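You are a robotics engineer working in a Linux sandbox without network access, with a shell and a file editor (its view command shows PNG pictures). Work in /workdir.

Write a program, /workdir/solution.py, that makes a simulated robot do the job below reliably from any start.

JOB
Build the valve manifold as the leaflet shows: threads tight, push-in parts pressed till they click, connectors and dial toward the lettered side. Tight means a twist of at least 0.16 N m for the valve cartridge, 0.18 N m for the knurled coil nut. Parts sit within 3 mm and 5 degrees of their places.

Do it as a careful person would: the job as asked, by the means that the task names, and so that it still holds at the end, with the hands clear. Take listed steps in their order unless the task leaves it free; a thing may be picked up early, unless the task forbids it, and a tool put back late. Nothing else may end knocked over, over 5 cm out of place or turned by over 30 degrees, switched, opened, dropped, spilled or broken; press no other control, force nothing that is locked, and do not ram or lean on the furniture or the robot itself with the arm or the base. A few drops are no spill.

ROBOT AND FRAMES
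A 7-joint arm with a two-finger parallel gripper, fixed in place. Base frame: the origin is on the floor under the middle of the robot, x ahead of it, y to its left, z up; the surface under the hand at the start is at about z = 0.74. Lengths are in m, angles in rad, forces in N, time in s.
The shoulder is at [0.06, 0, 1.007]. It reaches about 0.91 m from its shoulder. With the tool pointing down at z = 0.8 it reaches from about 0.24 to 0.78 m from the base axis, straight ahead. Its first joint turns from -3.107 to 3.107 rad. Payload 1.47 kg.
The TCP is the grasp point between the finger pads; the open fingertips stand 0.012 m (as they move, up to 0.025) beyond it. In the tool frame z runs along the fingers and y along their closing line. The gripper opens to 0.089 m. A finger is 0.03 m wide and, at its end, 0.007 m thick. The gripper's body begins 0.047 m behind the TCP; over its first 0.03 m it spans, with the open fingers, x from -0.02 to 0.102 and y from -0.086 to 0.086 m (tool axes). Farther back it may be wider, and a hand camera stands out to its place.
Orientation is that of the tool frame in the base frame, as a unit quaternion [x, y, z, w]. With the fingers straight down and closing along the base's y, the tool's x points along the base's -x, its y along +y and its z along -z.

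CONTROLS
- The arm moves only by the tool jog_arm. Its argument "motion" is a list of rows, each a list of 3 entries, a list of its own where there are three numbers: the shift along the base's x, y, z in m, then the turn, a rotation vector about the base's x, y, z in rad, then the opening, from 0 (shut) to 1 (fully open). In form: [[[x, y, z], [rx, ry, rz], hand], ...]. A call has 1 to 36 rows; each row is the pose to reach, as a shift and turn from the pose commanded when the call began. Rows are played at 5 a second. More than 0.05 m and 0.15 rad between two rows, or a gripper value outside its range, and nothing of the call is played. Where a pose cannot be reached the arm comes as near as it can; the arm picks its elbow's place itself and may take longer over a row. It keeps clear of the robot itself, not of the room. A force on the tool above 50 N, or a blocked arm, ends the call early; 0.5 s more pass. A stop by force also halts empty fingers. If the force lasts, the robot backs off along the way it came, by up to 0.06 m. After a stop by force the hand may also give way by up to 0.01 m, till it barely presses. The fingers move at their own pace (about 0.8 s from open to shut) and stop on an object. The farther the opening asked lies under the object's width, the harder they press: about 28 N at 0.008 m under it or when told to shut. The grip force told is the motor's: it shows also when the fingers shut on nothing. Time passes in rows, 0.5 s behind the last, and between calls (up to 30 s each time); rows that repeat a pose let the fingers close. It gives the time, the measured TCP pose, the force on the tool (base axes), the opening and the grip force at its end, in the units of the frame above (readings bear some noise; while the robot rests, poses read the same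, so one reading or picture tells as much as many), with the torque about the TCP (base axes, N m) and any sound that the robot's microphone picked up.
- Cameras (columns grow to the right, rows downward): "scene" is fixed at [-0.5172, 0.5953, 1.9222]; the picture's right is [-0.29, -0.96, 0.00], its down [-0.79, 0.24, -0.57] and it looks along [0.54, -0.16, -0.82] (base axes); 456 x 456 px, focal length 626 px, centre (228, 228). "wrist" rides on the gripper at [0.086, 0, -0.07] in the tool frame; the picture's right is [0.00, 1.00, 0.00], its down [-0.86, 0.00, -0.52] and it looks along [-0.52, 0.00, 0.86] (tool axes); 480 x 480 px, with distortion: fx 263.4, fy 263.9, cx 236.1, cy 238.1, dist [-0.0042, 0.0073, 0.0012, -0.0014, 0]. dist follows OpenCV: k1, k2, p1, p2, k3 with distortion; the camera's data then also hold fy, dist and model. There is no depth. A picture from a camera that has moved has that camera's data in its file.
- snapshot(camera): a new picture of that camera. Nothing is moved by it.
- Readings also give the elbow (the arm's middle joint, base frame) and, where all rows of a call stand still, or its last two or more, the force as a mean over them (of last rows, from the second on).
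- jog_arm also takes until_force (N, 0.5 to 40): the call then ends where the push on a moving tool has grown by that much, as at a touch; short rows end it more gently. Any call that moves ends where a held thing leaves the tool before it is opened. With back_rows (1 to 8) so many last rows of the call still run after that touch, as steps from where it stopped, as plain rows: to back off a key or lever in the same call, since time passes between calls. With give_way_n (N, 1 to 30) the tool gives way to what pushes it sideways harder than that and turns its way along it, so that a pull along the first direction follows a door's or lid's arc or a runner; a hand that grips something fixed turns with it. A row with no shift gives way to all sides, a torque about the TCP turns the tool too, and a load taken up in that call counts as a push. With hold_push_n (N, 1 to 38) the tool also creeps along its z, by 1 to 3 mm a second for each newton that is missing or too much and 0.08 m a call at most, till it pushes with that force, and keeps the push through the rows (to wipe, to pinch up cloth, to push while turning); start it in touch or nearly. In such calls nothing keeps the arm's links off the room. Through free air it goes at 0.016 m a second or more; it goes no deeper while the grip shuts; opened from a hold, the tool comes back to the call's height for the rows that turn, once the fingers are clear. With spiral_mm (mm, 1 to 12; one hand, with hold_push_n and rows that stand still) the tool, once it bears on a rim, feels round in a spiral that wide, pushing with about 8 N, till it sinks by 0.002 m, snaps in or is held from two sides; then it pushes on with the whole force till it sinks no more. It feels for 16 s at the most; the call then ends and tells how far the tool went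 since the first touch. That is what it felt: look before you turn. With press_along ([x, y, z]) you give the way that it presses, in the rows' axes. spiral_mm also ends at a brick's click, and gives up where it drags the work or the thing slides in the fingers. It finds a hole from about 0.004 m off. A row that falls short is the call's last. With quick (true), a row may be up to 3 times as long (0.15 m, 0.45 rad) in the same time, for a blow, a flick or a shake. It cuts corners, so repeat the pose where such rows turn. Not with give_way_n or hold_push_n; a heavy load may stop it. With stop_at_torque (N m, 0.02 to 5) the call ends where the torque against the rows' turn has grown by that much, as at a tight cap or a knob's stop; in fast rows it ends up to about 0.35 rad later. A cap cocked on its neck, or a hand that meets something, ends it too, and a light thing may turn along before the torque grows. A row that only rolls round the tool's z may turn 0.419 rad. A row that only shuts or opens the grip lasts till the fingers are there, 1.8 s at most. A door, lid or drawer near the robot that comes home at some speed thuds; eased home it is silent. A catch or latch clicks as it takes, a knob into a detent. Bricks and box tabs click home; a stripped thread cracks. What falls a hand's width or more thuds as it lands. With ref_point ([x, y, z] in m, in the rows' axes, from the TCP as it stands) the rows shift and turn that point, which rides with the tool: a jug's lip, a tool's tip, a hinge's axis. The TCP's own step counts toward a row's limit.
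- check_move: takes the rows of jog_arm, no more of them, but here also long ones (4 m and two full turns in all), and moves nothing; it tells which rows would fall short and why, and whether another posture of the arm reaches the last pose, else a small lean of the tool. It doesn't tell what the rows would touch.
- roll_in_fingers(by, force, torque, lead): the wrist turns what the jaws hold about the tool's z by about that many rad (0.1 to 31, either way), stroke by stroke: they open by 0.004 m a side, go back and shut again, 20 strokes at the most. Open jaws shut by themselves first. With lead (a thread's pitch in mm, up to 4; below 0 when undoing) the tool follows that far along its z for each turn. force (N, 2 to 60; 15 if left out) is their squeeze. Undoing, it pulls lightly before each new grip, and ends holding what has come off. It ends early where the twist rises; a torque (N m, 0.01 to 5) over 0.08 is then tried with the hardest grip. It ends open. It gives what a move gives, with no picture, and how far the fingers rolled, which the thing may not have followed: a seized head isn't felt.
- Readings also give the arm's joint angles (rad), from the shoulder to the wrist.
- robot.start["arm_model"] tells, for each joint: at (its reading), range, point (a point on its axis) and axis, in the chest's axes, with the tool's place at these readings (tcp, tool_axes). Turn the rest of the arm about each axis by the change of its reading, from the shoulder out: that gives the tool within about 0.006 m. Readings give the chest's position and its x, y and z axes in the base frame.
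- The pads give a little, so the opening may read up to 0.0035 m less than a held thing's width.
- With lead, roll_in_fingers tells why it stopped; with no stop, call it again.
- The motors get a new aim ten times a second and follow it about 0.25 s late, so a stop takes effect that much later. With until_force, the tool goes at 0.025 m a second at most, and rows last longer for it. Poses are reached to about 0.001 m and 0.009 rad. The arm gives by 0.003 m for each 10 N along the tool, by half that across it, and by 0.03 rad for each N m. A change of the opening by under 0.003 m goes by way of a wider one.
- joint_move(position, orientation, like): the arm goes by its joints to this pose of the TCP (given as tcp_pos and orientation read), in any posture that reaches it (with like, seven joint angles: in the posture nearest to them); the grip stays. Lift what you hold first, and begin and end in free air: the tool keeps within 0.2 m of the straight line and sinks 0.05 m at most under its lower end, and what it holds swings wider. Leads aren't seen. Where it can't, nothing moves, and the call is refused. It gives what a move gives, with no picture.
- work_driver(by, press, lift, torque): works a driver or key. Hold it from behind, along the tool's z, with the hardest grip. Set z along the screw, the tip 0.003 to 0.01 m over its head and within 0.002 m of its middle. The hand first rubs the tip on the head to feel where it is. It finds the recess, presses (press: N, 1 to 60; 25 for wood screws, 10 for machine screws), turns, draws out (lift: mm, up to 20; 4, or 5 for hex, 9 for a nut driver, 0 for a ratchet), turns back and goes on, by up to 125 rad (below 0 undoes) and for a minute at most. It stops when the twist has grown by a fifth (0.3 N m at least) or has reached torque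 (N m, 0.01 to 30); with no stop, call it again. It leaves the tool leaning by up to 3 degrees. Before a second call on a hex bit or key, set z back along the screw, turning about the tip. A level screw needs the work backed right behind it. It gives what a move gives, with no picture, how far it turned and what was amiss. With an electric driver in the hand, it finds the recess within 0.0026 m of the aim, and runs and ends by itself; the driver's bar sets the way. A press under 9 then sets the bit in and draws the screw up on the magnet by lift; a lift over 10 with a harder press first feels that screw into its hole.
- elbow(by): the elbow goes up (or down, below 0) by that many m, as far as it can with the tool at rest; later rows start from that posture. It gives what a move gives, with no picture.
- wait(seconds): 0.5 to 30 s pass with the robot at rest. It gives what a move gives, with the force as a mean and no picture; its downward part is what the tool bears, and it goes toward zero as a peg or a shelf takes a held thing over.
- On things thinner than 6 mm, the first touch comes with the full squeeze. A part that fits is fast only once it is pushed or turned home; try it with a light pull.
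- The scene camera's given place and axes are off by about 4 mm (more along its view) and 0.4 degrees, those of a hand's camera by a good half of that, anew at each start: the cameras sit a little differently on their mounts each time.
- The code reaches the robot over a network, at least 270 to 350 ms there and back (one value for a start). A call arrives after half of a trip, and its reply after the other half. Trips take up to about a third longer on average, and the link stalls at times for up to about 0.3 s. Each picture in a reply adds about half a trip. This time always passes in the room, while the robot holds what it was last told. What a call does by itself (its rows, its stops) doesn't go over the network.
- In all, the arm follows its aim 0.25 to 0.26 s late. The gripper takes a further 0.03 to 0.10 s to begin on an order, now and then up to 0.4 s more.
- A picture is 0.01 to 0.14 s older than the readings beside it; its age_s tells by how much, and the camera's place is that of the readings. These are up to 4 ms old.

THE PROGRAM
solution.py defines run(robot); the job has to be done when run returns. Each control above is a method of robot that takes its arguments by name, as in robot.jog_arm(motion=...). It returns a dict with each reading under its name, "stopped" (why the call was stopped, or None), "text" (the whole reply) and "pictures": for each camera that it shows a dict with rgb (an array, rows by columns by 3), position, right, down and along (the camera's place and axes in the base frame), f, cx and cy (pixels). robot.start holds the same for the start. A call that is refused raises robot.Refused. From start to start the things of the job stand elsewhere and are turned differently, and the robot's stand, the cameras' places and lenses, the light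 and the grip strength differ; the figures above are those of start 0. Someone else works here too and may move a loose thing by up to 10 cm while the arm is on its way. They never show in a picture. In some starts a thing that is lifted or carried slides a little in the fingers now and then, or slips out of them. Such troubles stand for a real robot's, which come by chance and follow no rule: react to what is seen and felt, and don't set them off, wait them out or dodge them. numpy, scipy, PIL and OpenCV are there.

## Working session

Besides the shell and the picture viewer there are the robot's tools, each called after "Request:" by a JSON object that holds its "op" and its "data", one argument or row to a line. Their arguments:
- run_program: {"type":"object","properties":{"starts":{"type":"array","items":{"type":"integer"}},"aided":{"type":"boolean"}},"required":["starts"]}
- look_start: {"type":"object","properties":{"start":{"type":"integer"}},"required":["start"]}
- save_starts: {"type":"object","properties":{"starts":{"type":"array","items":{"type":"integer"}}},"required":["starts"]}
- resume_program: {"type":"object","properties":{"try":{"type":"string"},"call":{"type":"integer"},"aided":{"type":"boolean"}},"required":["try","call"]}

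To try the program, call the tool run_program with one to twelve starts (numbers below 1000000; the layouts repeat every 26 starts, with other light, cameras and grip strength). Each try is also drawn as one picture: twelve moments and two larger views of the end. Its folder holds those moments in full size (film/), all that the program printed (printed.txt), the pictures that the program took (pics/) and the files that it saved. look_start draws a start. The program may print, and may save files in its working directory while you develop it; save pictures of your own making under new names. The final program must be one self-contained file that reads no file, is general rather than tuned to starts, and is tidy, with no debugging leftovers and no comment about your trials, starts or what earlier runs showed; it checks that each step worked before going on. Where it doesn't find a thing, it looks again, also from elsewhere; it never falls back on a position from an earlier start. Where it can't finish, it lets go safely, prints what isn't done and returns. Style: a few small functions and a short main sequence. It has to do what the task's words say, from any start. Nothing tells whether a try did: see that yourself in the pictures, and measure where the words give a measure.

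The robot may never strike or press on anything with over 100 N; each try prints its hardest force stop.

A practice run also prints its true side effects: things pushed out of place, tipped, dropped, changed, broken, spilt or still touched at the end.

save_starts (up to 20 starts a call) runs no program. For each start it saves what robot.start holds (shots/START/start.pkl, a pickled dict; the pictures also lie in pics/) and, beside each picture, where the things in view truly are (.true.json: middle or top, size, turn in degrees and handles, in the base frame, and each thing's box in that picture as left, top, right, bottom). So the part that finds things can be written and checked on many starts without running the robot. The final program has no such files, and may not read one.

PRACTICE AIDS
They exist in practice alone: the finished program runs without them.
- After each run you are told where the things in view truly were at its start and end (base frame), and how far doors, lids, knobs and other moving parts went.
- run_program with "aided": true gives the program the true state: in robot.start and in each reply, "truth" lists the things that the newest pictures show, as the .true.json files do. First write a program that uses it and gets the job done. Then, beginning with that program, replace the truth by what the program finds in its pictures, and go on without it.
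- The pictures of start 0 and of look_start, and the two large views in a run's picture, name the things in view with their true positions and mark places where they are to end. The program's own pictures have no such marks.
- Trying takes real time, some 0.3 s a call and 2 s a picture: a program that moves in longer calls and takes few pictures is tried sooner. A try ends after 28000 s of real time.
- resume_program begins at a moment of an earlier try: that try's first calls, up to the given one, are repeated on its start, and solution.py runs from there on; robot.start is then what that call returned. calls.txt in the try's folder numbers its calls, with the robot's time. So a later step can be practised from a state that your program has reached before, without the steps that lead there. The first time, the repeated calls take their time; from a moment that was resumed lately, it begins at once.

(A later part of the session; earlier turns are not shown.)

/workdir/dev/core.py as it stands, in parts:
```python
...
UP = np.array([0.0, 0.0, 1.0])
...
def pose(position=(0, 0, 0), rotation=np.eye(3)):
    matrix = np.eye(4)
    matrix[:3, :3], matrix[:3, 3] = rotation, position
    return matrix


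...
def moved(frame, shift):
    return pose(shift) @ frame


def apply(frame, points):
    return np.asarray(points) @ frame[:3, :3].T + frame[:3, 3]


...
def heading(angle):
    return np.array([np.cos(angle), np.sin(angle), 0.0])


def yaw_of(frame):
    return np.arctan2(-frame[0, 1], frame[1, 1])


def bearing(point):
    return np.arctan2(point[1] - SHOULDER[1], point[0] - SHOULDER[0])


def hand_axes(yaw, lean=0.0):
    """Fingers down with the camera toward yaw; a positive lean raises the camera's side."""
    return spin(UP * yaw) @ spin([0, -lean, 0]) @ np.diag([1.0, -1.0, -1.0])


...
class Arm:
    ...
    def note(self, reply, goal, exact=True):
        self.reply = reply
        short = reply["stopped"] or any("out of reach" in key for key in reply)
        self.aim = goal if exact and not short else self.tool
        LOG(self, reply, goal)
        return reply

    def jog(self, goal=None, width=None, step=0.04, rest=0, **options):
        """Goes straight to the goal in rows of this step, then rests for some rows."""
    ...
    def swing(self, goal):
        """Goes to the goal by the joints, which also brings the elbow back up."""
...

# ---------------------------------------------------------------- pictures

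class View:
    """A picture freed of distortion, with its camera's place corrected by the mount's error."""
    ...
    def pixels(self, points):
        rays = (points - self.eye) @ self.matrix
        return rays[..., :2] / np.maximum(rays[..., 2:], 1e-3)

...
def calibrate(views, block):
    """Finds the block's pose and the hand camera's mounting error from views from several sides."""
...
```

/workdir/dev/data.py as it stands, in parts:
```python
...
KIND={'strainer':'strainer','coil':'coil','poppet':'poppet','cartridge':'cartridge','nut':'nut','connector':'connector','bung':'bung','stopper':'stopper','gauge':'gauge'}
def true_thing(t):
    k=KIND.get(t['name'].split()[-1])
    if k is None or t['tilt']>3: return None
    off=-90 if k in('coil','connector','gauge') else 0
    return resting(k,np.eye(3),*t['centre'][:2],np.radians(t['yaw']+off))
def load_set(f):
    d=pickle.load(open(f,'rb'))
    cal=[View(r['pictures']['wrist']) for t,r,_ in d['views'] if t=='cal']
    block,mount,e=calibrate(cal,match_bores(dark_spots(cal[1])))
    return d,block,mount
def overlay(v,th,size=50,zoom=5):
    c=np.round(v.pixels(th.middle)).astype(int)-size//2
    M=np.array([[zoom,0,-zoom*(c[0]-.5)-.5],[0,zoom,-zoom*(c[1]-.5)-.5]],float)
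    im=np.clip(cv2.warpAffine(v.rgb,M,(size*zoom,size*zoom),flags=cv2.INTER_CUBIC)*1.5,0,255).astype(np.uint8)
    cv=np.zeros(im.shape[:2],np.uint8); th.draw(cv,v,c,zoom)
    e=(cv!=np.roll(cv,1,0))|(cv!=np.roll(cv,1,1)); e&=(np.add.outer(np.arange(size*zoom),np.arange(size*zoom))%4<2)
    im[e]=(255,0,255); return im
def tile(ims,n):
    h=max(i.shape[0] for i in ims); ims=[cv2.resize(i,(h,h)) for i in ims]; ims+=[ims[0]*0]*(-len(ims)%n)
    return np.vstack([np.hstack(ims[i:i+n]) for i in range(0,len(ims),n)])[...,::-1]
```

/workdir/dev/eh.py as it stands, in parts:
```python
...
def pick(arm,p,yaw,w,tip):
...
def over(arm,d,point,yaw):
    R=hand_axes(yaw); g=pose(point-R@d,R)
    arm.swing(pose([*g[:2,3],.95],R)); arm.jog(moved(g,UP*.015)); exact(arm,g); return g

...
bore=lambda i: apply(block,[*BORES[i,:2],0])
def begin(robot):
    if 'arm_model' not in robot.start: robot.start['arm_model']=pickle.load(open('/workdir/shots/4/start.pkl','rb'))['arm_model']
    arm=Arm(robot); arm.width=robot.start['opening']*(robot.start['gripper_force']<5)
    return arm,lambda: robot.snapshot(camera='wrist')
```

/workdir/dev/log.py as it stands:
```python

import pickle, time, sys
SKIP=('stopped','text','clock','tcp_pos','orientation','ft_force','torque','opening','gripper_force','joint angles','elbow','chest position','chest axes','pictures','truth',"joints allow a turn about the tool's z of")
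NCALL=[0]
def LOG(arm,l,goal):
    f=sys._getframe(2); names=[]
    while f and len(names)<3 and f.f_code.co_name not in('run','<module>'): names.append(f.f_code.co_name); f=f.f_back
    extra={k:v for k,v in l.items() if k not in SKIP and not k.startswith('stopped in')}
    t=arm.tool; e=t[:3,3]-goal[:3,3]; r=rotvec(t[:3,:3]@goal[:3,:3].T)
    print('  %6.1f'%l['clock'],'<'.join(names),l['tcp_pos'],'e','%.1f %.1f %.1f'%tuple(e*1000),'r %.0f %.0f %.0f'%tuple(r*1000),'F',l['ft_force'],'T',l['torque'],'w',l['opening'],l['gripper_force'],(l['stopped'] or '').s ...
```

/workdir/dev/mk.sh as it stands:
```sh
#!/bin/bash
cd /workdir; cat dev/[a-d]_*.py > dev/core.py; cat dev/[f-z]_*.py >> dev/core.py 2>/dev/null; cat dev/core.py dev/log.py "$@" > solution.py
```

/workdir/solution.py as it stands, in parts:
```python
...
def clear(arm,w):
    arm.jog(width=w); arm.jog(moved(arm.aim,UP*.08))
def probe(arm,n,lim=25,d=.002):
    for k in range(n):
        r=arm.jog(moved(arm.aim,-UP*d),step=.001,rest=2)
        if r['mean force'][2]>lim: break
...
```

Request:
{"op": "resume_program", "data": {
  "try": "010_start4",
  "call": 55,
  "aided": true
}}

```text
start 4: the program ran to its end; ended at 385 s after 153 calls; force stops 0; side effects: none; picture: runs/012_start4/film.png
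truly, at the start (base frame, m): gauze strainer middle [0.677, -0.112, 0.749], turned 3.0 degrees; solenoid coil middle [0.666, -0.203, 0.76], turned 92.0 degrees; gauze strainer middle [0.483, -0.294, 0.749], turned -9.0 degrees; solenoid coil middle [0.352, -0.301, 0.76], turned -73.0 degrees; steel poppet middle [0.375, -0.021, 0.751], turned -57.0 degrees; steel poppet middle [0.339, -0.004, 0.751], turned 47.0 degrees; valve cartridge middle [0.591, 0.471, 0.778], turned -19.0 degrees; knurled coil nut middle [0.299, -0.12, 0.747], turned -99.0 degrees; coil connector middle [0.631, -0.064, 0.757], turned 17.0 degrees; valve cartridge middle [0.574, 0.096, 0.778], turned -173.0 degrees; knurled coil nut middle [0.553, -0.227, 0.747], turned 21.0 degrees; coil connector middle [0.515, -0.338, 0.757], turned 144.0 degrees; brass bung middle [0.371, 0.196, 0.752], turned -39.0 degrees; brass bung middle [0.58, -0.04, 0.752], turned -131.0 degrees; red dust stopper middle [0.588, 0.286, 0.751], turned -22.0 degrees; red dust stopper middle [0.298, 0.288, 0.751], turned 147.0 degrees
truly, at the end (base frame, m): gauze strainer middle [0.513, 0.108, 0.755], turned 27.0 degrees; solenoid coil middle [0.666, -0.203, 0.76], turned 92.0 degrees; solenoid coil middle [0.352, -0.301, 0.76], turned -73.0 degrees; valve cartridge middle [0.591, 0.471, 0.778], turned -19.0 degrees; knurled coil nut middle [0.299, -0.12, 0.747], turned -99.0 degrees; coil connector middle [0.631, -0.064, 0.757], turned 17.0 degrees; valve cartridge middle [0.513, 0.032, 0.804], turned -174.0 degrees; knurled coil nut middle [0.553, -0.227, 0.747], turned 21.0 degrees; coil connector middle [0.515, -0.338, 0.757], turned 144.0 degrees; brass bung middle [0.452, -0.016, 0.785], turned -74.0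 degrees; brass bung middle [0.451, -0.062, 0.784], turned -126.0 degrees; red dust stopper middle [0.451, 0.122, 0.785], turned -51.0 degrees; red dust stopper middle [0.451, 0.076, 0.785], turned 96.0 degrees; red dust stopper middle [0.451, 0.03, 0.785], turned 44.0 degrees; small pressure gauge middle [0.416, 0.492, 0.773], turned -154.0 degrees; machined manifold block middle [0.485, 0.03, 0.761], turned -90.0 degrees
9.1 jog<clear [0.4512, 0.076, 0.8094] e 0.0 -0.1 -0.1 r 0 0 0 F [-0.3, -0.5, -0.7] T [0.01, 0.01, 0.01] w 0.0298 0.0  {'mean force': [0.28, 0.14, 0.14]}
   360.3 jog<clear [0.45, 0.0765, 0.8899] e -1.2 0.4 0.4 r 2 -2 -0 F [-0.1, 0.5, 0.1] T [0.01, 0.02, 0.0] w 0.0298 0.0  
STOPPER
   362.0 jog<pick [0.4507, 0.0765, 0.9508] e -0.5 0.4 0.8 r 2 -2 -0 F [-0.6, -0.3, 0.5] T [0.0, -0.03, 0.02] w 0.0349 0.1  
   363.9 swing<pick [0.6136, 0.1393, 0.9297] e 0.6 0.3 -0.3 r -2 2 -2 F [-0.4, -0.2, -0.8] T [0.03, 0.01, 0.0] w 0.0349 0.1  
   365.1 jog<pick [0.6132, 0.1383, 0.8663] e 0.2 -0.7 0.3 r -4 -0 -4 F [0.5, 0.0, 0.3] T [0.0, -0.05, 0.01] w 0.0349 0.0  
   366.3 jog<pick [0.6132, 0.1389, 0.7961] e 0.2 -0.1 0.1 r -2 2 -4 F [0.1, -0.4, -0.1] T [-0.03, 0.03, -0.02] w 0.0349 0.1  
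   367.9 jog<exact<pick [0.6126, 0.1385, 0.7755] e -0.4 -0.5 -0.5 r -2 -0 -4 F [0.5, -0.2, 0.3] T [0.04, 0.01, 0.02] w 0.0349 0.1  {'mean force': [0.07, 0.0, 0.06]}
   369.2 jog<exact<pick [0.6136, 0.139, 0.7757] e 0.2 -0.5 -0.3 r -2 -0 -4 F [-0.1, 0.2, 0.5] T [0.0, 0.01, -0.02] w 0.0349 0.0  
   370.6 jog<pick [0.6136, 0.1389, 0.7759] e 0.2 -0.6 -0.1 r -2 -0 -4 F [-0.1, -0.7, 1.2] T [0.02, 0.0, -0.01] w 0.0188 22.7  {'mean force': [0.12, 0.16, -0.27]}
   372.0 jog<pick [0.6122, 0.139, 0.8656] e -0.8 0.0 -0.4 r -2 2 -4 F [-0.3, 0.5, 0.7] T [-0.01, -0.01, -0.01] w 0.0188 23.1  
   373.2 jog<pick [0.6132, 0.1391, 0.9299] e 0.2 0.1 -0.1 r -2 2 -4 F [-0.4, -0.3, -0.6] T [0.02, -0.01, -0.05] w 0.0188 23.5  
   375.1 swing<over [0.454, 0.0303, 0.9498] e -0.0 -0.5 -0.2 r 2 0 0 F [-0.2, 0.3, -0.1] T [0.01, -0.01, 0.02] w 0.0188 23.1  
   376.5 jog<over [0.4532, 0.0308, 0.8358] e -0.8 0.0 0.9 r 2 0 2 F [-0.2, -1.0, -0.7] T [0.0, -0.01, 0.02] w 0.0188 22.5  
   377.9 jog<exact<over [0.4537, 0.0309, 0.8199] e -0.3 0.1 0.0 r 2 0 2 F [0.3, 0.3, -0.2] T [0.0, -0.02, -0.03] w 0.0188 22.6  {'mean force': [0.11, 0.25, 0.1]}
   381.6 jog [0.4518, 0.03, 0.8085] e -2.2 -0.8 -11.4 r 0 0 2 F [0.5, -0.1, 0.1] T [-0.03, -0.01, 0.04] w 0.0188 23.1 stopped in row 4: it sank and bears again, or is held from two sides {'mean force': [-3.25, -0.67, 9.39], 'the tool went since the first touch': [-0.0021, -0.0007, -0.0083], 'heard': 'snap'}
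   382.8 jog<clear [0.4517, 0.03, 0.8085] e -0.1 0.0 0.0 r 0 0 -2 F [0.0, -0.1, -0.2] T [-0.01, -0.02, -0.03] w 0.0295 0.1  {'mean force': [-0.04, 0.0, 0.1]}
   384.1 jog<clear [0.4528, 0.0302, 0.8884] e 1.0 0.2 -0.1 r 0 -4 -2 F [0.2, -0.9, -0.2] T [-0.01, 0.01, -0.03] w 0.0295 0.1
```

```bash
cd /workdir; grep -vE "<pick|swing|jog<over" runs/012_start4/printed.txt | sed -E "s/ T \[[^]]*\]//; s/ F \[[^]]*\]//; s/ r -?[0-9]+ -?[0-9]+ -?[0-9]+//" | cut -c1-300
```

```text
    83.8 jog<probe [0.5135, 0.0313, 0.8278] e 0.1 -0.2 -0.4 w 0.0262 23.0  {'mean force': [0.04, 0.03, -1.15]}
    85.6 jog<probe [0.513, 0.0312, 0.8253] e -0.4 -0.3 -0.9 w 0.0262 23.2  {'mean force': [-0.1, 0.06, -1.41]}
    87.4 jog<probe [0.5134, 0.0317, 0.8242] e 0.0 0.2 0.0 w 0.0262 22.7  {'mean force': [-0.71, 0.32, -0.22]}
    89.2 jog<probe [0.5129, 0.0316, 0.8213] e -0.5 0.1 -0.9 w 0.0262 23.3  {'mean force': [-0.86, 0.63, -0.11]}
    91.1 jog<probe [0.513, 0.0318, 0.8199] e -0.4 0.3 -0.3 w 0.0262 22.6  {'mean force': [-0.21, 0.05, -1.18]}
    92.9 jog<probe [0.5131, 0.0319, 0.8177] e -0.3 0.4 -0.5 w 0.0262 22.8  {'mean force': [-0.12, 0.35, -0.92]}
    94.7 jog<probe [0.5129, 0.032, 0.8147] e -0.5 0.5 -1.5 w 0.0262 22.7  {'mean force': [-0.81, 0.28, -2.56]}
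    96.5 jog<probe [0.5129, 0.032, 0.8147] e -0.5 0.5 0.5 w 0.0262 22.7  {'mean force': [-4.92, 0.04, 1.94]}
    98.3 jog<probe [0.5129, 0.032, 0.8147] e -0.5 0.5 2.5 w 0.0262 22.7  {'mean force': [-7.06, 0.07, 6.39]}
   100.1 jog<probe [0.5129, 0.032, 0.8147] e -0.5 0.5 4.5 w 0.0262 23.1  {'mean force': [-8.99, 0.13, 10.28]}
   102.0 jog<probe [0.5129, 0.032, 0.8147] e -0.5 0.5 6.5 w 0.0262 22.9  {'mean force': [-8.69, -0.45, 13.74]}
   163.7 tight [0.5123, 0.0319, 0.8115] e -1.1 0.4 3.3 w 0.0405 0.1  {'mean force': [0.14, 0.13, -0.4], 'fingers rolled': 18.5, 'strokes': 7}
   184.0 tight [0.5119, 0.032, 0.8119] e -0.4 0.1 0.4 w 0.0405 0.1 the twist at the wrist rose to the torque asked for {'mean force': [0.14, 0.23, 0.04], 'fingers rolled': 0.035, 'strokes': 2}
   185.0 jog<clear [0.5119, 0.032, 0.8119] e 0.0 0.0 0.0 w 0.0405 0.0  {'mean force': [-0.3, 0.03, 0.08]}
   186.2 jog<clear [0.5117, 0.0318, 0.8912] e -0.2 -0.2 -0.7 w 0.0405 0.1  
POPPET
   202.4 jog<exact<over [0.4517, -0.0164, 0.8202] e 0.1 -0.2 -0.6 w 0.013 22.8  {'mean force': [-0.04, -0.12, -0.45]}
   204.7 jog [0.4518, -0.0159, 0.8085] e 0.2 0.3 -0.3 w 0.013 22.9  
   205.9 jog<clear [0.4518, -0.0159, 0.8085] e 0.2 0.3 -0.3 w 0.0246 0.1  {'mean force': [-0.1, -0.06, 0.07]}
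   207.1 jog<clear [0.4512, -0.016, 0.8881] e -0.4 0.2 -0.7 w 0.0246 0.1  
POPPET
   225.4 jog<exact<over [0.4523, -0.0631, 0.8211] e 0.1 -0.9 0.6 w 0.0135 23.6  {'mean force': [0.37, -0.19, -0.69]}
   226.6 jog<exact<over [0.4523, -0.0619, 0.821] e 0.2 -0.6 0.5 w 0.0135 23.1  
   228.9 jog [0.4525, -0.0621, 0.8087] e 0.3 0.1 0.2 w 0.0135 22.4  
   230.1 jog<clear [0.4532, -0.0622, 0.8089] e 1.0 0.0 0.4 w 0.0245 0.0  {'mean force': [-0.35, 0.13, -0.18]}
   231.5 jog<clear [0.454, -0.0625, 0.8892] e 1.8 -0.3 0.7 w 0.0245 0.1  
BUNG
   249.3 jog<exact<over [0.4518, -0.0162, 0.8214] e 0.1 0.0 0.3 w 0.0208 23.1  {'mean force': [0.18, -0.09, -0.7]}
   251.6 jog<probe [0.4522, -0.0159, 0.8197] e 0.5 0.3 0.6 w 0.0208 22.7  {'mean force': [0.09, 0.37, -0.04]}
   253.4 jog<probe [0.4522, -0.016, 0.8177] e 0.5 0.2 0.6 w 0.0208 22.8  {'mean force': [-1.52, -0.07, 0.45]}
   255.2 jog<probe [0.452, -0.0161, 0.8165] e 0.3 0.1 1.4 w 0.0208 23.6  {'mean force': [-0.9, -0.28, 1.9]}
   257.0 jog<probe [0.4521, -0.0159, 0.8153] e 0.4 0.3 2.2 w 0.0208 23.1  {'mean force': [-1.21, 0.1, 4.1]}
   258.8 jog<probe [0.4519, -0.0159, 0.8143] e 0.2 0.3 3.2 w 0.0208 22.6  {'mean force': [-2.04, 0.33, 5.51]}
   260.6 jog<probe [0.452, -0.016, 0.8132] e 0.3 0.2 4.1 w 0.0208 23.1  {'mean force': [-3.68, -0.13, 9.41]}
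   262.5 jog<probe [0.4521, -0.016, 0.8123] e 0.4 0.2 5.2 w 0.0208 22.9  {'mean force': [-4.32, 0.26, 12.02]}
   264.3 jog<probe [0.4527, -0.0159, 0.8118] e 1.0 0.3 6.7 w 0.0208 23.0  {'mean force': [-6.47, -0.04, 15.89]}
   266.1 jog<probe [0.4529, -0.0158, 0.8102] e 1.2 0.4 7.1 w 0.0208 23.1  {'mean force': [-7.6, 0.5, 17.15]}
   267.9 jog<probe [0.4527, -0.0157, 0.8082] e 1.0 0.5 7.1 w 0.0208 23.4  {'mean force': [-6.03, 0.66, 16.22], 'heard': 'snap'}
   269.6 jog<clear [0.4527, -0.0157, 0.8082] e 1.0 0.5 7.1 w 0.0295 0.1  {'mean force': [-0.09, 0.25, -0.09]}
   270.8 jog<clear [0.45, -0.0167, 0.881] e -1.7 -0.5 -0.1 w 0.0295 0.0  
BUNG
   289.3 jog<exact<over [0.4516, -0.0631, 0.821] e -0.8 -0.9 -0.4 w 0.0208 23.1  {'mean force': [-0.16, 0.23, -0.79]}
   290.5 jog<exact<over [0.4529, -0.0623, 0.8208] e -0.4 -1.0 -0.6 w 0.0208 23.2  
   295.0 jog [0.4529, -0.0618, 0.8074] e -0.4 -0.5 -14.0 w 0.0208 22.8 stopped in row 4: it sank and bears again, or is held from two sides {'mean force': [-2.09, 0.5, 8.85], 'the tool went since the first touch': [-0.0003, 0.0, -0.0082], 'heard': 'snap'}
   296.2 jog<clear [0.4529, -0.0618, 0.8073] e 0.0 0.0 -0.1 w 0.0297 0.2  {'mean force': [0.11, -0.3, 0.33]}
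   297.4 jog<clear [0.4525, -0.0617, 0.8869] e -0.4 0.1 -0.5 w 0.0297 0.1  
STOPPER
   314.3 jog<exact<over [0.4525, 0.1223, 0.8187] e 0.9 0.5 -0.5 w 0.0188 22.8  {'mean force': [-0.12, 0.27, -0.13]}
   315.6 jog<exact<over [0.4515, 0.1213, 0.8187] e 0.8 0.0 -0.5 w 0.0188 23.4  
   317.8 jog<probe [0.4507, 0.1216, 0.8174] e -0.0 0.3 0.2 w 0.0188 22.8  {'mean force': [0.06, 0.01, 0.04]}
   319.6 jog<probe [0.4509, 0.1217, 0.8152] e 0.2 0.4 0.0 w 0.0188 22.7  {'mean force': [0.02, 0.74, -0.11]}
   321.5 jog<probe [0.4511, 0.1217, 0.8141] e 0.4 0.4 0.9 w 0.0188 22.9  {'mean force': [0.48, 2.35, 0.87]}
   323.3 jog<probe [0.4509, 0.1216, 0.8114] e 0.2 0.3 0.2 w 0.0188 22.8  {'mean force': [1.6, 2.4, 1.63]}
   325.1 jog<probe [0.4514, 0.1219, 0.8092] e 0.7 0.6 0.0 w 0.0188 22.5  {'mean force': [0.18, 1.33, 1.2]}
   326.9 jog<probe [0.4513, 0.122, 0.808] e 0.6 0.7 0.8 w 0.0188 21.8  {'mean force': [-0.44, 2.82, 2.47], 'heard': 'snap'}
   328.7 jog<probe [0.4513, 0.122, 0.808] e 0.6 0.7 2.8 w 0.0188 22.4  {'mean force': [-2.44, 1.7, 7.09]}
   330.6 jog<probe [0.4513, 0.122, 0.808] e 0.6 0.7 4.8 w 0.0188 23.2  {'mean force': [-4.39, 1.1, 11.72]}
   332.4 jog<probe [0.4513, 0.122, 0.8079] e 0.6 0.7 6.7 w 0.0188 23.1  {'mean force': [-6.27, 0.55, 16.24]}
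   334.2 jog<probe [0.4514, 0.122, 0.8078] e 0.7 0.7 8.6 w 0.0188 23.0  {'mean force': [-8.51, -0.02, 20.83]}
   335.8 jog<clear [0.4514, 0.122, 0.8078] e 0.7 0.7 8.6 w 0.0295 0.1  {'mean force': [0.22, -0.06, 0.31]}
   337.1 jog<clear [0.4505, 0.1214, 0.8782] e -0.2 0.1 -1.0 w 0.0295 0.1  
STOPPER
   353.3 jog<exact<over [0.4516, 0.0762, 0.8203] e 0.1 0.4 0.1 w 0.0186 23.4  {'mean force': [0.55, -0.11, -0.52]}
   354.6 jog<exact<over [0.4514, 0.075, 0.8206] e -0.1 -0.4 0.4 w 0.0186 23.2  
   357.9 jog [0.4512, 0.0761, 0.8095] e -0.3 0.7 -10.7 w 0.0186 22.2 stopped in row 4: it sank and bears again, or is held from two sides {'mean force': [-2.26, 0.52, 5.7], 'the tool went since the first touch': [-0.0003, 0.0002, -0.0008], 'heard': 'snap'}
   359.1 jog<clear [0.4512, 0.076, 0.8094] e 0.0 -0.1 -0.1 w 0.0298 0.0  {'mean force': [0.28, 0.14, 0.14]}
   360.3 jog<clear [0.45, 0.0765, 0.8899] e -1.2 0.4 0.4 w 0.0298 0.0  
STOPPER
   377.9 jog<exact<over [0.4537, 0.0309, 0.8199] e -0.3 0.1 0.0 w 0.0188 22.6  {'mean force': [0.11, 0.25, 0.1]}
   381.6 jog [0.4518, 0.03, 0.8085] e -2.2 -0.8 -11.4 w 0.0188 23.1 stopped in row 4: it sank and bears again, or is held from two sides {'mean force': [-3.25, -0.67, 9.39], 'the tool went since the first touch': [-0.0021, -0.0007, -0.0083], 'heard': 'snap'}
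   382.8 jog<clear [0.4517, 0.03, 0.8085] e -0.1 0.0 0.0 w 0.0295 0.1  {'mean force': [-0.04, 0.0, 0.1]}
   384.1 jog<clear [0.4528, 0.0302, 0.8884] e 1.0 0.2 -0.1 w 0.0295 0.1  
```

```bash
cd /workdir; tail -3 runs/012_start4/calls.txt; python - <<'E'
s=open('dev/e4.py').read()
open('dev/eh.py','a').write(s[:s.index('def run')]+'''
def tight(arm,t,lead=1.5):
    for k in range(4):
        r=arm.robot.roll_in_fingers(by=25,lead=lead,torque=t); arm.note(r,arm.aim,False)
        arm.width=r['opening']
        if r['stopped']: break
''')
s=open('dev/log.py').read()
s=s.replace("    print('  %6.1f'","    if names[0]=='swing' or 'pick' in names or names[-1]=='over' and len(names)==2: return\n    print('  %6.1f'")
s=s.replace("'F',l['ft_force'],","'F',extra.pop('mean force',l['ft_force']),")
open('dev/log.py','w').write(s)
E
cat > dev/e4.py <<'E'
def run(robot):
    arm,snap=begin(robot)
    print('COIL'); my=np.radians(-163); p=np.array([.352,-.301,0])-.015*heading(my)
    d=pick(arm,p,my+np.pi,.038,.02)
    g=over(arm,d,bore(6)+UP*.063,Y); snap()
    arm.jog(moved(g,-UP*.055),until_force=6,step=.005)
    probe(arm,4,10)
    clear(arm,.05); snap()
    print('NUT'); p=(.553,-.227)
    d=pick(arm,p,bearing(p),.028,.003)
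    g=over(arm,d,bore(6)+UP*.063,Y); snap()
    probe(arm,6,6,.0015)
    tight(arm,.26,1.25); clear(arm,.04); snap()
    print('CONN'); p=(.631,-.064); my=np.radians(17-90)
    d=pick(arm,p,my,.026,.008)
    g=over(arm,d,apply(block,[-.002,.027,.041]),Y); snap()
    probe(arm,12,22)
    clear(arm,.036); snap()
    print('GAUGE'); p=(.416,.492); my=np.radians(116)
    d=pick(arm,p,my,.044,.034)
    g=over(arm,d,bore(7)+UP*.002,Y+np.pi-.0001) if 0 else None
    R=hand_axes(Y); arm.jog(width=0)
    g=over(arm,d,bore(7)+UP*.002,Y); snap()
    probe(arm,12,22)
    clear(arm,.056); snap()
    arm.swing(pose(apply(block,[0,-.02,.13]),hand_axes(Y))); snap()
E
dev/mk.sh dev/eh.py dev/e4.py
```

```text
206 382.8 s jog_arm
207 384.1 s jog_arm
208 384.4 s snapshot
```

```bash
cd /workdir; sed -i 's/d=pick(arm,p,my,.044,.034)/d=pick(arm,p,my+np.pi,.044,.034)/; /if 0 else None/d; /R=hand_axes(Y); arm.jog/d' dev/e4.py; dev/mk.sh dev/eh.py dev/e4.py
```

```text
(no output)
```

Request:
{"op": "resume_program", "data": {
  "try": "012_start4",
  "call": 207,
  "aided": true
}}

```text
start 4: the program ran to its end; ended at 659 s after 99 calls; force stops 0; side effects: none; picture: runs/013_start4/film.png
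truly, at the start (base frame, m): gauze strainer middle [0.677, -0.112, 0.749], turned 3.0 degrees; solenoid coil middle [0.666, -0.203, 0.76], turned 92.0 degrees; gauze strainer middle [0.483, -0.294, 0.749], turned -9.0 degrees; solenoid coil middle [0.352, -0.301, 0.76], turned -73.0 degrees; steel poppet middle [0.375, -0.021, 0.751], turned -57.0 degrees; steel poppet middle [0.339, -0.004, 0.751], turned 47.0 degrees; valve cartridge middle [0.591, 0.471, 0.778], turned -19.0 degrees; knurled coil nut middle [0.299, -0.12, 0.747], turned -99.0 degrees; coil connector middle [0.631, -0.064, 0.757], turned 17.0 degrees; valve cartridge middle [0.574, 0.096, 0.778], turned -173.0 degrees; knurled coil nut middle [0.553, -0.227, 0.747], turned 21.0 degrees; coil connector middle [0.515, -0.338, 0.757], turned 144.0 degrees; brass bung middle [0.371, 0.196, 0.752], turned -39.0 degrees; brass bung middle [0.58, -0.04, 0.752], turned -131.0 degrees; red dust stopper middle [0.588, 0.286, 0.751], turned -22.0 degrees; red dust stopper middle [0.298, 0.288, 0.751], turned 147.0 degrees
truly, at the end (base frame, m): gauze strainer middle [0.513, 0.108, 0.755], turned 27.0 degrees; solenoid coil middle [0.666, -0.203, 0.76], turned 92.0 degrees; solenoid coil middle [0.499, 0.032, 0.814], turned -90.0 degrees; valve cartridge middle [0.591, 0.471, 0.778], turned -19.0 degrees; knurled coil nut middle [0.299, -0.12, 0.747], turned -99.0 degrees; coil connector middle [0.479, 0.032, 0.832], turned 90.0 degrees; valve cartridge middle [0.513, 0.032, 0.804], turned -175.0 degrees; knurled coil nut middle [0.513, 0.032, 0.842], turned -18.0 degrees; coil connector middle [0.515, -0.338, 0.757], turned 144.0 degrees; brass bung middle [0.452, -0.016, 0.785], turned -72.0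 degrees; brass bung middle [0.451, -0.062, 0.784], turned -125.0 degrees; red dust stopper middle [0.451, 0.122, 0.784], turned -51.0 degrees; red dust stopper middle [0.451, 0.076, 0.785], turned 96.0 degrees; red dust stopper middle [0.452, 0.03, 0.784], turned 44.0 degrees; small pressure gauge middle [0.513, -0.048, 0.803], turned -90.0 degrees; machined manifold block middle [0.485, 0.03, 0.761], turned -90.0 degrees
, 15.64] T [0.0, 0.2, -0.01] w 0.026 22.5  
   604.7 jog<probe [0.478, 0.0319, 0.8474] e -0.6 0.1 9.2 r -4 2 -6 F [-12.44, -0.41, 20.01] T [0.02, 0.26, 0.0] w 0.026 23.1  
   606.5 jog<probe [0.478, 0.0319, 0.8473] e -0.6 0.1 11.1 r -4 2 -6 F [-14.51, -0.39, 23.84] T [-0.03, 0.33, -0.01] w 0.026 23.0  
   608.5 jog<clear [0.478, 0.0319, 0.8475] e -0.6 0.1 11.3 r -4 2 -6 F [-0.25, 0.06, 0.27] T [0.05, -0.02, -0.02] w 0.036 0.1  
   609.8 jog<clear [0.4789, 0.0327, 0.9155] e 0.3 0.9 -0.7 r -2 0 4 F [0.9, -0.7, -1.6] T [-0.01, 0.04, 0.02] w 0.036 0.1  
GAUGE
   631.2 jog<exact<over [0.5134, -0.0484, 0.8419] e -0.2 -0.2 0.3 r 2 2 0 F [0.03, -0.11, -0.88] T [-0.02, -0.01, -0.03] w 0.0417 22.7  
   633.5 jog<probe [0.5133, -0.0483, 0.8401] e -0.3 -0.1 0.5 r 2 2 0 F [-0.14, 0.21, -0.71] T [-0.01, 0.0, 0.01] w 0.0417 22.6  
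   635.4 jog<probe [0.5137, -0.0481, 0.8374] e 0.1 0.1 -0.2 r 4 2 0 F [0.37, 0.06, -0.33] T [0.01, 0.04, 0.02] w 0.0417 23.0  
   637.2 jog<probe [0.5139, -0.0479, 0.8359] e 0.3 0.3 0.3 r 4 2 0 F [0.05, 0.26, -0.73] T [0.03, -0.05, -0.04] w 0.0417 22.9  
   639.0 jog<probe [0.5139, -0.0479, 0.8335] e 0.3 0.3 -0.1 r 2 2 0 F [0.09, 0.1, -0.78] T [0.01, -0.06, 0.01] w 0.0417 23.2  
   640.8 jog<probe [0.5138, -0.048, 0.8321] e 0.2 0.2 0.5 r 2 2 0 F [0.05, -0.16, -0.84] T [-0.01, 0.01, 0.01] w 0.0417 23.0  
   642.6 jog<probe [0.5139, -0.0478, 0.8301] e 0.3 0.4 0.5 r 2 2 0 F [0.26, 0.3, -0.71] T [0.04, -0.04, 0.01] w 0.0417 23.0  
   644.4 jog<probe [0.5138, -0.0483, 0.8286] e 0.2 -0.1 1.0 r 6 2 0 F [-0.29, 2.04, 2.0] T [0.17, 0.01, 0.01] w 0.0417 22.7  
   646.3 jog<probe [0.5136, -0.0481, 0.8275] e -0.0 0.1 1.9 r 8 2 -2 F [-1.16, 1.57, 4.74] T [0.17, 0.07, -0.05] w 0.0417 22.9  {'heard': 'snap'}
   648.1 jog<probe [0.5136, -0.0481, 0.8275] e -0.0 0.1 3.9 r 8 2 -2 F [-3.43, 1.76, 9.38] T [0.17, 0.08, 0.01] w 0.0417 22.7  
   649.9 jog<probe [0.5136, -0.0482, 0.8275] e -0.0 0.0 5.9 r 8 2 -2 F [-5.7, 1.88, 13.29] T [0.21, 0.17, -0.02] w 0.0417 23.3  
   651.7 jog<probe [0.5136, -0.0482, 0.8275] e -0.0 0.0 7.9 r 6 2 -2 F [-7.41, 2.56, 16.91] T [0.12, 0.15, 0.01] w 0.0417 22.5  
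   653.5 jog<probe [0.5137, -0.0481, 0.8274] e 0.1 0.1 9.8 r 6 0 -2 F [-8.62, 2.37, 19.27] T [0.11, 0.19, -0.03] w 0.0417 23.2  
   655.6 jog<clear [0.5136, -0.0482, 0.8274] e -0.0 0.0 9.8 r 6 -2 -2 F [0.2, 0.2, -0.06] T [-0.02, 0.03, 0.0] w 0.0564 0.0  
   656.8 jog<clear [0.5133, -0.0482, 0.8966] e -0.3 0.0 -1.0 r 6 -2 -2 F [0.1, -0.2, 0.1] T [0.0, 0.02, 0.0] w 0.0564 0.1
```

```bash
cd /workdir; cat runs/013_start4/printed.txt | sed -E "s/ r -?[0-9]+ -?[0-9]+ -?[0-9]+//" | cut -c1-300 | head -32; ls runs/013_start4/pics/*png
```

```text
COIL
   399.6 jog<exact<over [0.5135, 0.0317, 0.8898] e 0.4 -0.1 0.2 F [0.39, 0.09, -2.64] T [0.02, 0.0, 0.02] w 0.0379 22.8  
   400.8 jog<exact<over [0.5135, 0.0317, 0.8899] e 0.8 -0.2 0.3 F [0.2, 0.4, -2.3] T [0.0, -0.04, 0.0] w 0.0379 23.2  
   404.8 jog [0.5129, 0.0321, 0.8384] e -0.2 0.3 3.8 F [-0.3, -0.8, -0.1] T [0.03, -0.03, -0.02] w 0.0379 22.8 stopped in row 12: the force on the tool changed by as much as was asked 
   406.6 jog<probe [0.5129, 0.0321, 0.8384] e 0.0 0.0 2.0 F [-1.08, 0.02, 2.56] T [-0.02, -0.01, 0.01] w 0.0379 22.6  
   408.4 jog<probe [0.5129, 0.0321, 0.8384] e 0.0 0.0 4.0 F [-2.91, -0.23, 6.57] T [-0.01, 0.07, -0.01] w 0.0379 23.0  
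   410.2 jog<probe [0.513, 0.0322, 0.8384] e 0.1 0.1 6.0 F [-7.9, -0.17, 11.72] T [0.04, 0.11, 0.0] w 0.0379 22.7  
   412.3 jog<clear [0.5126, 0.0321, 0.8386] e -0.3 0.0 6.2 F [-0.01, -0.26, -0.26] T [-0.02, -0.01, 0.0] w 0.0501 0.1  
   413.5 jog<clear [0.5124, 0.0307, 0.9129] e -0.5 -1.4 0.5 F [0.1, 0.2, 0.2] T [-0.01, 0.01, 0.0] w 0.0501 0.2  
NUT
   430.7 jog<exact<over [0.5136, 0.0317, 0.8732] e 0.2 -0.1 0.3 F [0.13, -0.13, -0.21] T [0.04, 0.01, 0.0] w 0.0273 23.0  
   432.7 jog<probe [0.5136, 0.0313, 0.8721] e 0.2 -0.5 0.7 F [-0.32, 0.0, 0.13] T [0.02, 0.01, 0.01] w 0.0273 22.2  
   434.4 jog<probe [0.5132, 0.0319, 0.8697] e -0.2 0.1 -0.2 F [-2.76, 0.46, -0.7] T [0.01, 0.05, -0.05] w 0.0273 23.0  
   436.0 jog<probe [0.5131, 0.0319, 0.8697] e -0.3 0.1 1.3 F [-1.77, 0.35, 2.08] T [-0.02, 0.07, 0.05] w 0.0273 22.5  
   437.6 jog<probe [0.5131, 0.032, 0.8697] e -0.3 0.2 2.8 F [-3.15, 0.51, 6.35] T [-0.01, 0.1, 0.03] w 0.0273 22.6  
   499.0 tight [0.5131, 0.0317, 0.8667] e -0.3 -0.1 -0.2 F [-0.02, 0.06, -0.51] T [0.05, -0.01, 0.0] w 0.041 0.0  {'fingers rolled': 18.326, 'strokes': 7}
   565.2 tight [0.5135, 0.0317, 0.8631] e 0.4 0.0 -3.6 F [-0.05, -0.17, 0.17] T [-0.01, -0.02, 0.0] w 0.0414 0.1 the twist at the wrist rose to the torque asked for {'fingers rolled': 13.945, 'strokes': 7}
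   566.7 jog<clear [0.5135, 0.0317, 0.863] e 0.0 0.0 -0.1 F [-0.12, -0.18, 0.04] T [0.02, -0.03, -0.04] w 0.0403 0.0  
   568.0 jog<clear [0.513, 0.0319, 0.9428] e -0.5 0.2 -0.3 F [0.2, -0.6, -0.8] T [-0.01, -0.02, 0.0] w 0.0403 0.1  
CONN
   586.6 jog<exact<over [0.4775, 0.0318, 0.8558] e -0.5 0.0 -0.4 F [-0.53, 0.7, -0.25] T [0.0, 0.03, 0.02] w 0.026 22.8  
   587.9 jog<exact<over [0.4777, 0.0318, 0.8558] e -0.9 0.0 -0.4 F [-2.8, 1.1, -0.2] T [-0.01, 0.1, 0.04] w 0.026 22.9  
   590.1 jog<probe [0.4778, 0.0319, 0.8548] e -0.8 0.1 0.6 F [-3.91, 0.68, 2.55] T [0.03, 0.14, -0.02] w 0.026 22.6  
   592.0 jog<probe [0.4779, 0.0319, 0.854] e -0.7 0.1 1.8 F [-4.89, 0.27, 3.84] T [0.04, 0.18, -0.02] w 0.026 23.3  
   593.8 jog<probe [0.4779, 0.0318, 0.8532] e -0.7 0.0 3.0 F [-6.21, 0.17, 6.79] T [0.02, 0.19, -0.02] w 0.026 22.8  
   595.6 jog<probe [0.4778, 0.0322, 0.8518] e -0.8 0.4 3.6 F [-6.92, 0.35, 8.22] T [0.01, 0.24, -0.01] w 0.026 23.1  
   597.4 jog<probe [0.4779, 0.0318, 0.8511] e -0.7 0.0 4.9 F [-7.41, 0.2, 9.9] T [-0.04, 0.22, 0.0] w 0.026 23.3  
   599.2 jog<probe [0.4779, 0.0319, 0.8478] e -0.7 0.1 3.6 F [-6.7, 0.14, 7.79] T [0.0, 0.2, 0.04] w 0.026 22.9  {'heard': 'snap'}
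   601.0 jog<probe [0.4779, 0.0319, 0.8473] e -0.7 0.1 5.1 F [-8.79, -0.15, 11.15] T [-0.02, 0.16, -0.01] w 0.026 23.3  
   602.9 jog<probe [0.4779, 0.0319, 0.8474] e -0.7 0.1 7.2 F [-10.01, 0.07, 15.64] T [0.0, 0.2, -0.01] w 0.026 22.5  
   604.7 jog<probe [0.478, 0.0319, 0.8474] e -0.6 0.1 9.2 F [-12.44, -0.41, 20.01] T [0.02, 0.26, 0.0] w 0.026 23.1  
   606.5 jog<probe [0.478, 0.0319, 0.8473] e -0.6 0.1 11.1 F [-14.51, -0.39, 23.84] T [-0.03, 0.33, -0.01] w 0.026 23.0  
runs/013_start4/pics/258_wrist.png
runs/013_start4/pics/266_wrist.png
runs/013_start4/pics/278_wrist.png
runs/013_start4/pics/290_wrist.png
runs/013_start4/pics/304_wrist.png
runs/013_start4/pics/318_wrist.png
runs/013_start4/pics/332_wrist.png
runs/013_start4/pics/347_wrist.png
runs/013_start4/pics/349_wrist.png
```

```bash
cd /workdir; python - <<'E'
import cv2,numpy as np,glob
fs=sorted(glob.glob('runs/013_start4/pics/*png'))
ims=[cv2.imread(f) for f in fs]
cv2.imwrite('tmp/a.png',np.vstack([np.hstack([ims[i] for i in r]) for r in ((0,2,4),(6,7,8))]))
E
```

```text
(no output)
```

View /workdir/tmp/a.png

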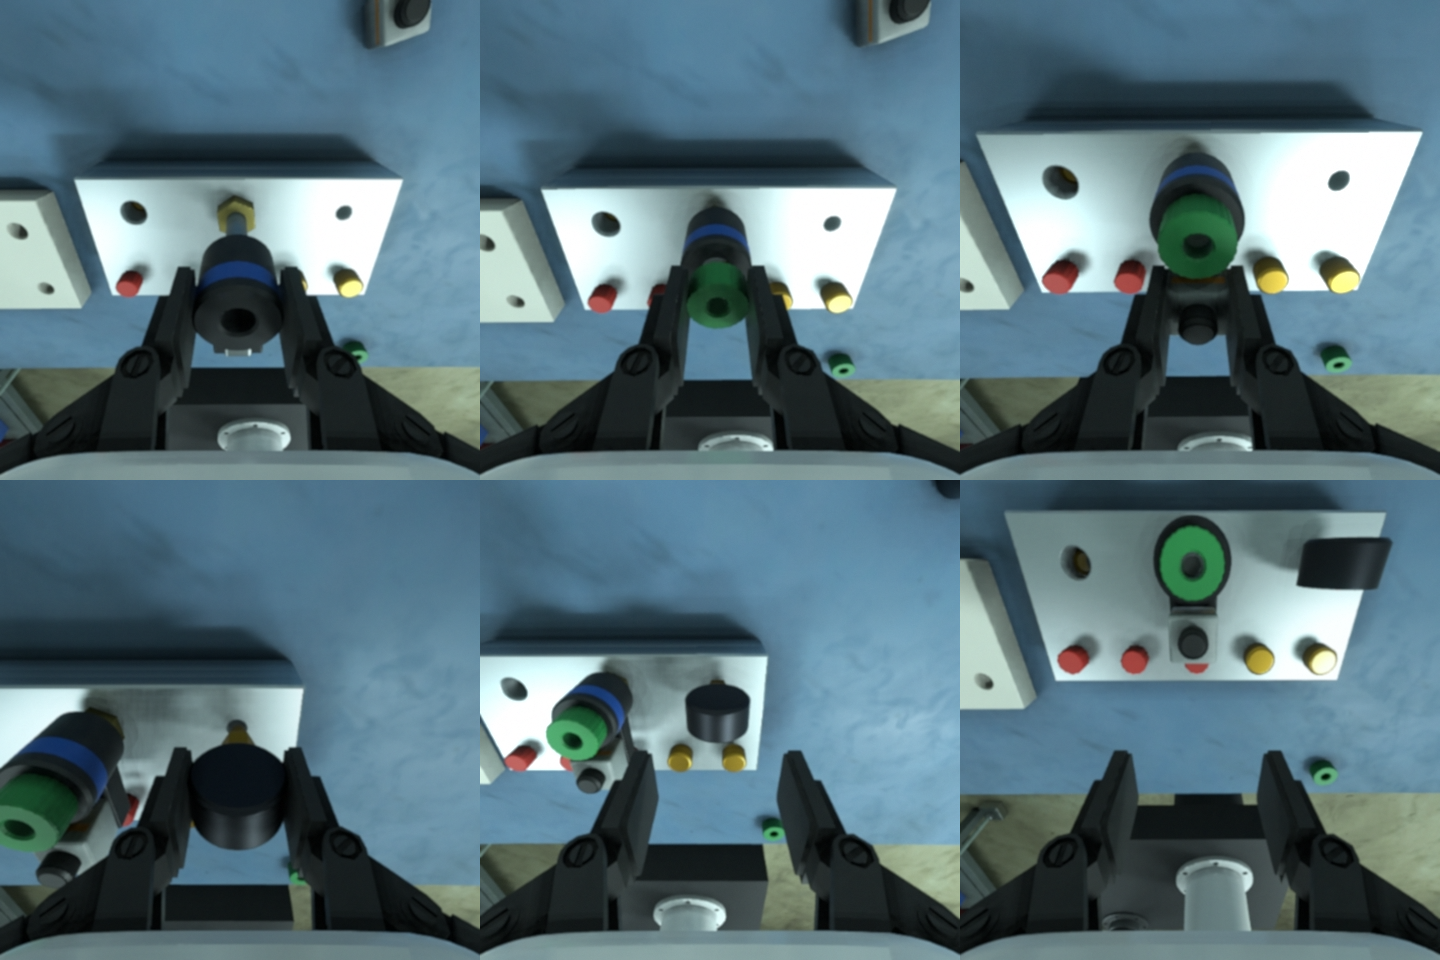

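```bash
cd /workdir; cat > dev/t3.py <<'E'
exec(open('/workdir/dev/core.py').read()); exec(open('/workdir/dev/data.py').read())
ims=[]; seen=set()
for f in sorted(glob.glob('/workdir/runs/008_start*/data.pkl')):
    d,block,mount=load_set(f)
    cal=[View(r['pictures']['wrist']) for t,r,_ in d['views'] if t=='cal']
    print(f[-18:-9],block[:2,3].round(4),np.degrees(yaw_of(block)).round(2),(mount*1000).round(1),round(calibrate(cal,block)[2],2))
    for tag,r,a in d['views']:
        v=View(r['pictures']['wrist'],mount)
        for t in r['truth']:
            k=t['name'].split()[-1]
            if k not in KIND and (f,k) not in seen:
                seen.add((f,k)); print('    ',k,apply(np.linalg.inv(block),t['centre']).round(3),t['size'],t['yaw'],t['tilt'],t['foot_top_z'])
            th=true_thing(t)
            if k=='connector' and th:
                e=(v.eye-th.middle)@th.frame[:3,:3]; px=v.pixels(th.middle)
                if abs(e[0])>.45*e[2] and 30<px[0]<450 and 30<px[1]<260 and np.linalg.norm(e)<.4:
                    im=overlay(v,th,60,3); cv2.putText(im,'+x' if e[0]>0 else '-x',(5,20),0,.7,(255,255,0),2); ims.append(im)
print(len(ims)); cv2.imwrite('/workdir/tmp/a.png',tile(ims[:24],8))
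E
python dev/t3.py
```

```text
08_start1 [0.4043 0.3761] -45.01 [-0.7  0.5 -3.   1.2 -2.2 -4.4] 0.15
8_start11 [0.3684 0.3395] -45.18 [ -0.8  -1.    0.7 -10.2   0.1   3.1] 0.14
8_start13 [0.5012 0.0795] -89.88 [ 0.9 -0.1 -1.9 -1.6  0.4 -1.4] 0.17
8_start15 [0.4513 0.0294] -90.02 [ 0.7  0.2 -6.1 -2.6  3.5 -0.9] 0.15
8_start17 [0.4039 0.3749] -44.88 [ 1.3  0.3  0.5 -2.4  3.1 -3.9] 0.14
8_start18 [0.4517 0.0805] -89.96 [-1.8 -0.1  0.8 -3.8  2.6 -2.1] 0.15
08_start2 [0.4516 0.0299] -90.1 [ 2.8  1.3  0.8 -2.2  3.7 -1.2] 0.14
8_start21 [0.3335 0.3752] -45.25 [ 0.6  0.1 -3.1 -1.6 -3.   2.2] 0.22
8_start24 [0.3322 0.375 ] -45.35 [-0.5 -0.   2.5 -6.5  0.7  4.8] 0.14
08_start4 [0.4515 0.0298] -89.99 [-0.2 -0.7  1.3 -5.5 -0.2 -1.3] 0.39
08_start7 [0.4383 0.3404] -45.06 [ 0.8 -0.5  5.9 -4.7 -3.2 -0.1] 0.18
08_start9 [0.3327 0.3757] -44.95 [ 1.9 -2.8 -1.   0.3  3.2 -0.4] 0.15
19
```

View /workdir/tmp/a.png

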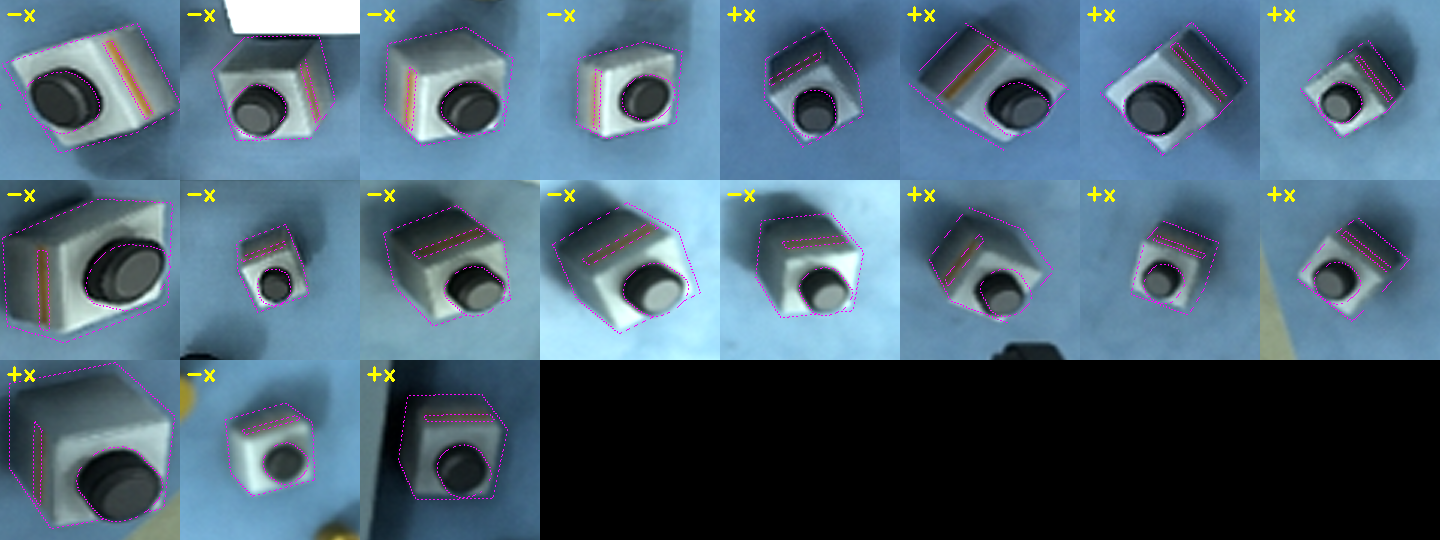

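```bash
cd /workdir; cat > dev/t4.py <<'E'
exec(open('/workdir/dev/core.py').read()); exec(open('/workdir/dev/data.py').read())
import pickle
sets=[]
for f in sorted(glob.glob('/workdir/runs/008_start*/data.pkl')):
    d,block,mount=load_set(f); sets.append((f,d,block,mount))
pickle.dump(sets,open('/workdir/tmp/sets.pkl','wb'))
rows=[]
for f,d,block,mount in sets:
    out=[]
    for tag,r,a in d['views']:
        rgb=r['pictures']['wrist']['rgb'][:280].reshape(-1,3).astype(float)+4
        m=(rgb[:,2]>1.2*rgb[:,0])&(rgb[:,1]>40)
        out.append(np.r_[np.median(np.log(rgb[m][:,[0,2]]/rgb[m][:,1:2]),0),np.median(rgb[m,1]),m.mean()])
    out=np.array(out); print(f[-18:-9],out.min(0).round(2),out.max(0).round(2))
for k in (3,8):
    f,d,block,mount=sets[k]
    rows.append(np.hstack([cv2.resize(r['pictures']['wrist']['rgb'],(300,300),interpolation=cv2.INTER_AREA) for t,r,a in d['views'] if t=='survey']))
for k in (0,9):
    f,d,block,mount=sets[k]
    rows.append(np.hstack([cv2.resize(r['pictures']['wrist']['rgb'],(300,300),interpolation=cv2.INTER_AREA) for t,r,a in d['views'] if t=='survey']))
cv2.imwrite('/workdir/tmp/a.png',np.vstack(rows)[...,::-1])
E
python dev/t4.py
```

```text
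08_start1 [-0.42  0.2  76.    0.59] [ -0.37   0.23 107.     0.89]
8_start11 [ -0.35   0.17 101.     0.45] [ -0.31   0.19 120.     0.94]
8_start13 [-0.41  0.25 87.    0.54] [ -0.35   0.28 106.     0.9 ]
8_start15 [-0.39  0.18 91.    0.53] [ -0.35   0.2  111.     0.86]
8_start17 [ -0.46   0.18 109.     0.65] [ -0.4    0.22 136.     0.9 ]
8_start18 [-0.34  0.14 84.    0.52] [ -0.31   0.16 102.     0.94]
08_start2 [-0.36  0.11 82.    0.5 ] [ -0.33   0.13 103.     0.85]
8_start21 [-0.38  0.16 98.    0.59] [ -0.36   0.18 133.     0.93]
8_start24 [-0.38  0.19 80.    0.57] [-0.34  0.21 99.    0.92]
08_start4 [ -0.39   0.16 101.     0.52] [ -0.35   0.18 129.     0.97]
08_start7 [-0.43  0.2  71.    0.64] [-0.35  0.24 92.    0.88]
08_start9 [-0.41  0.19 86.    0.62] [ -0.34   0.22 120.     1.  ]
```

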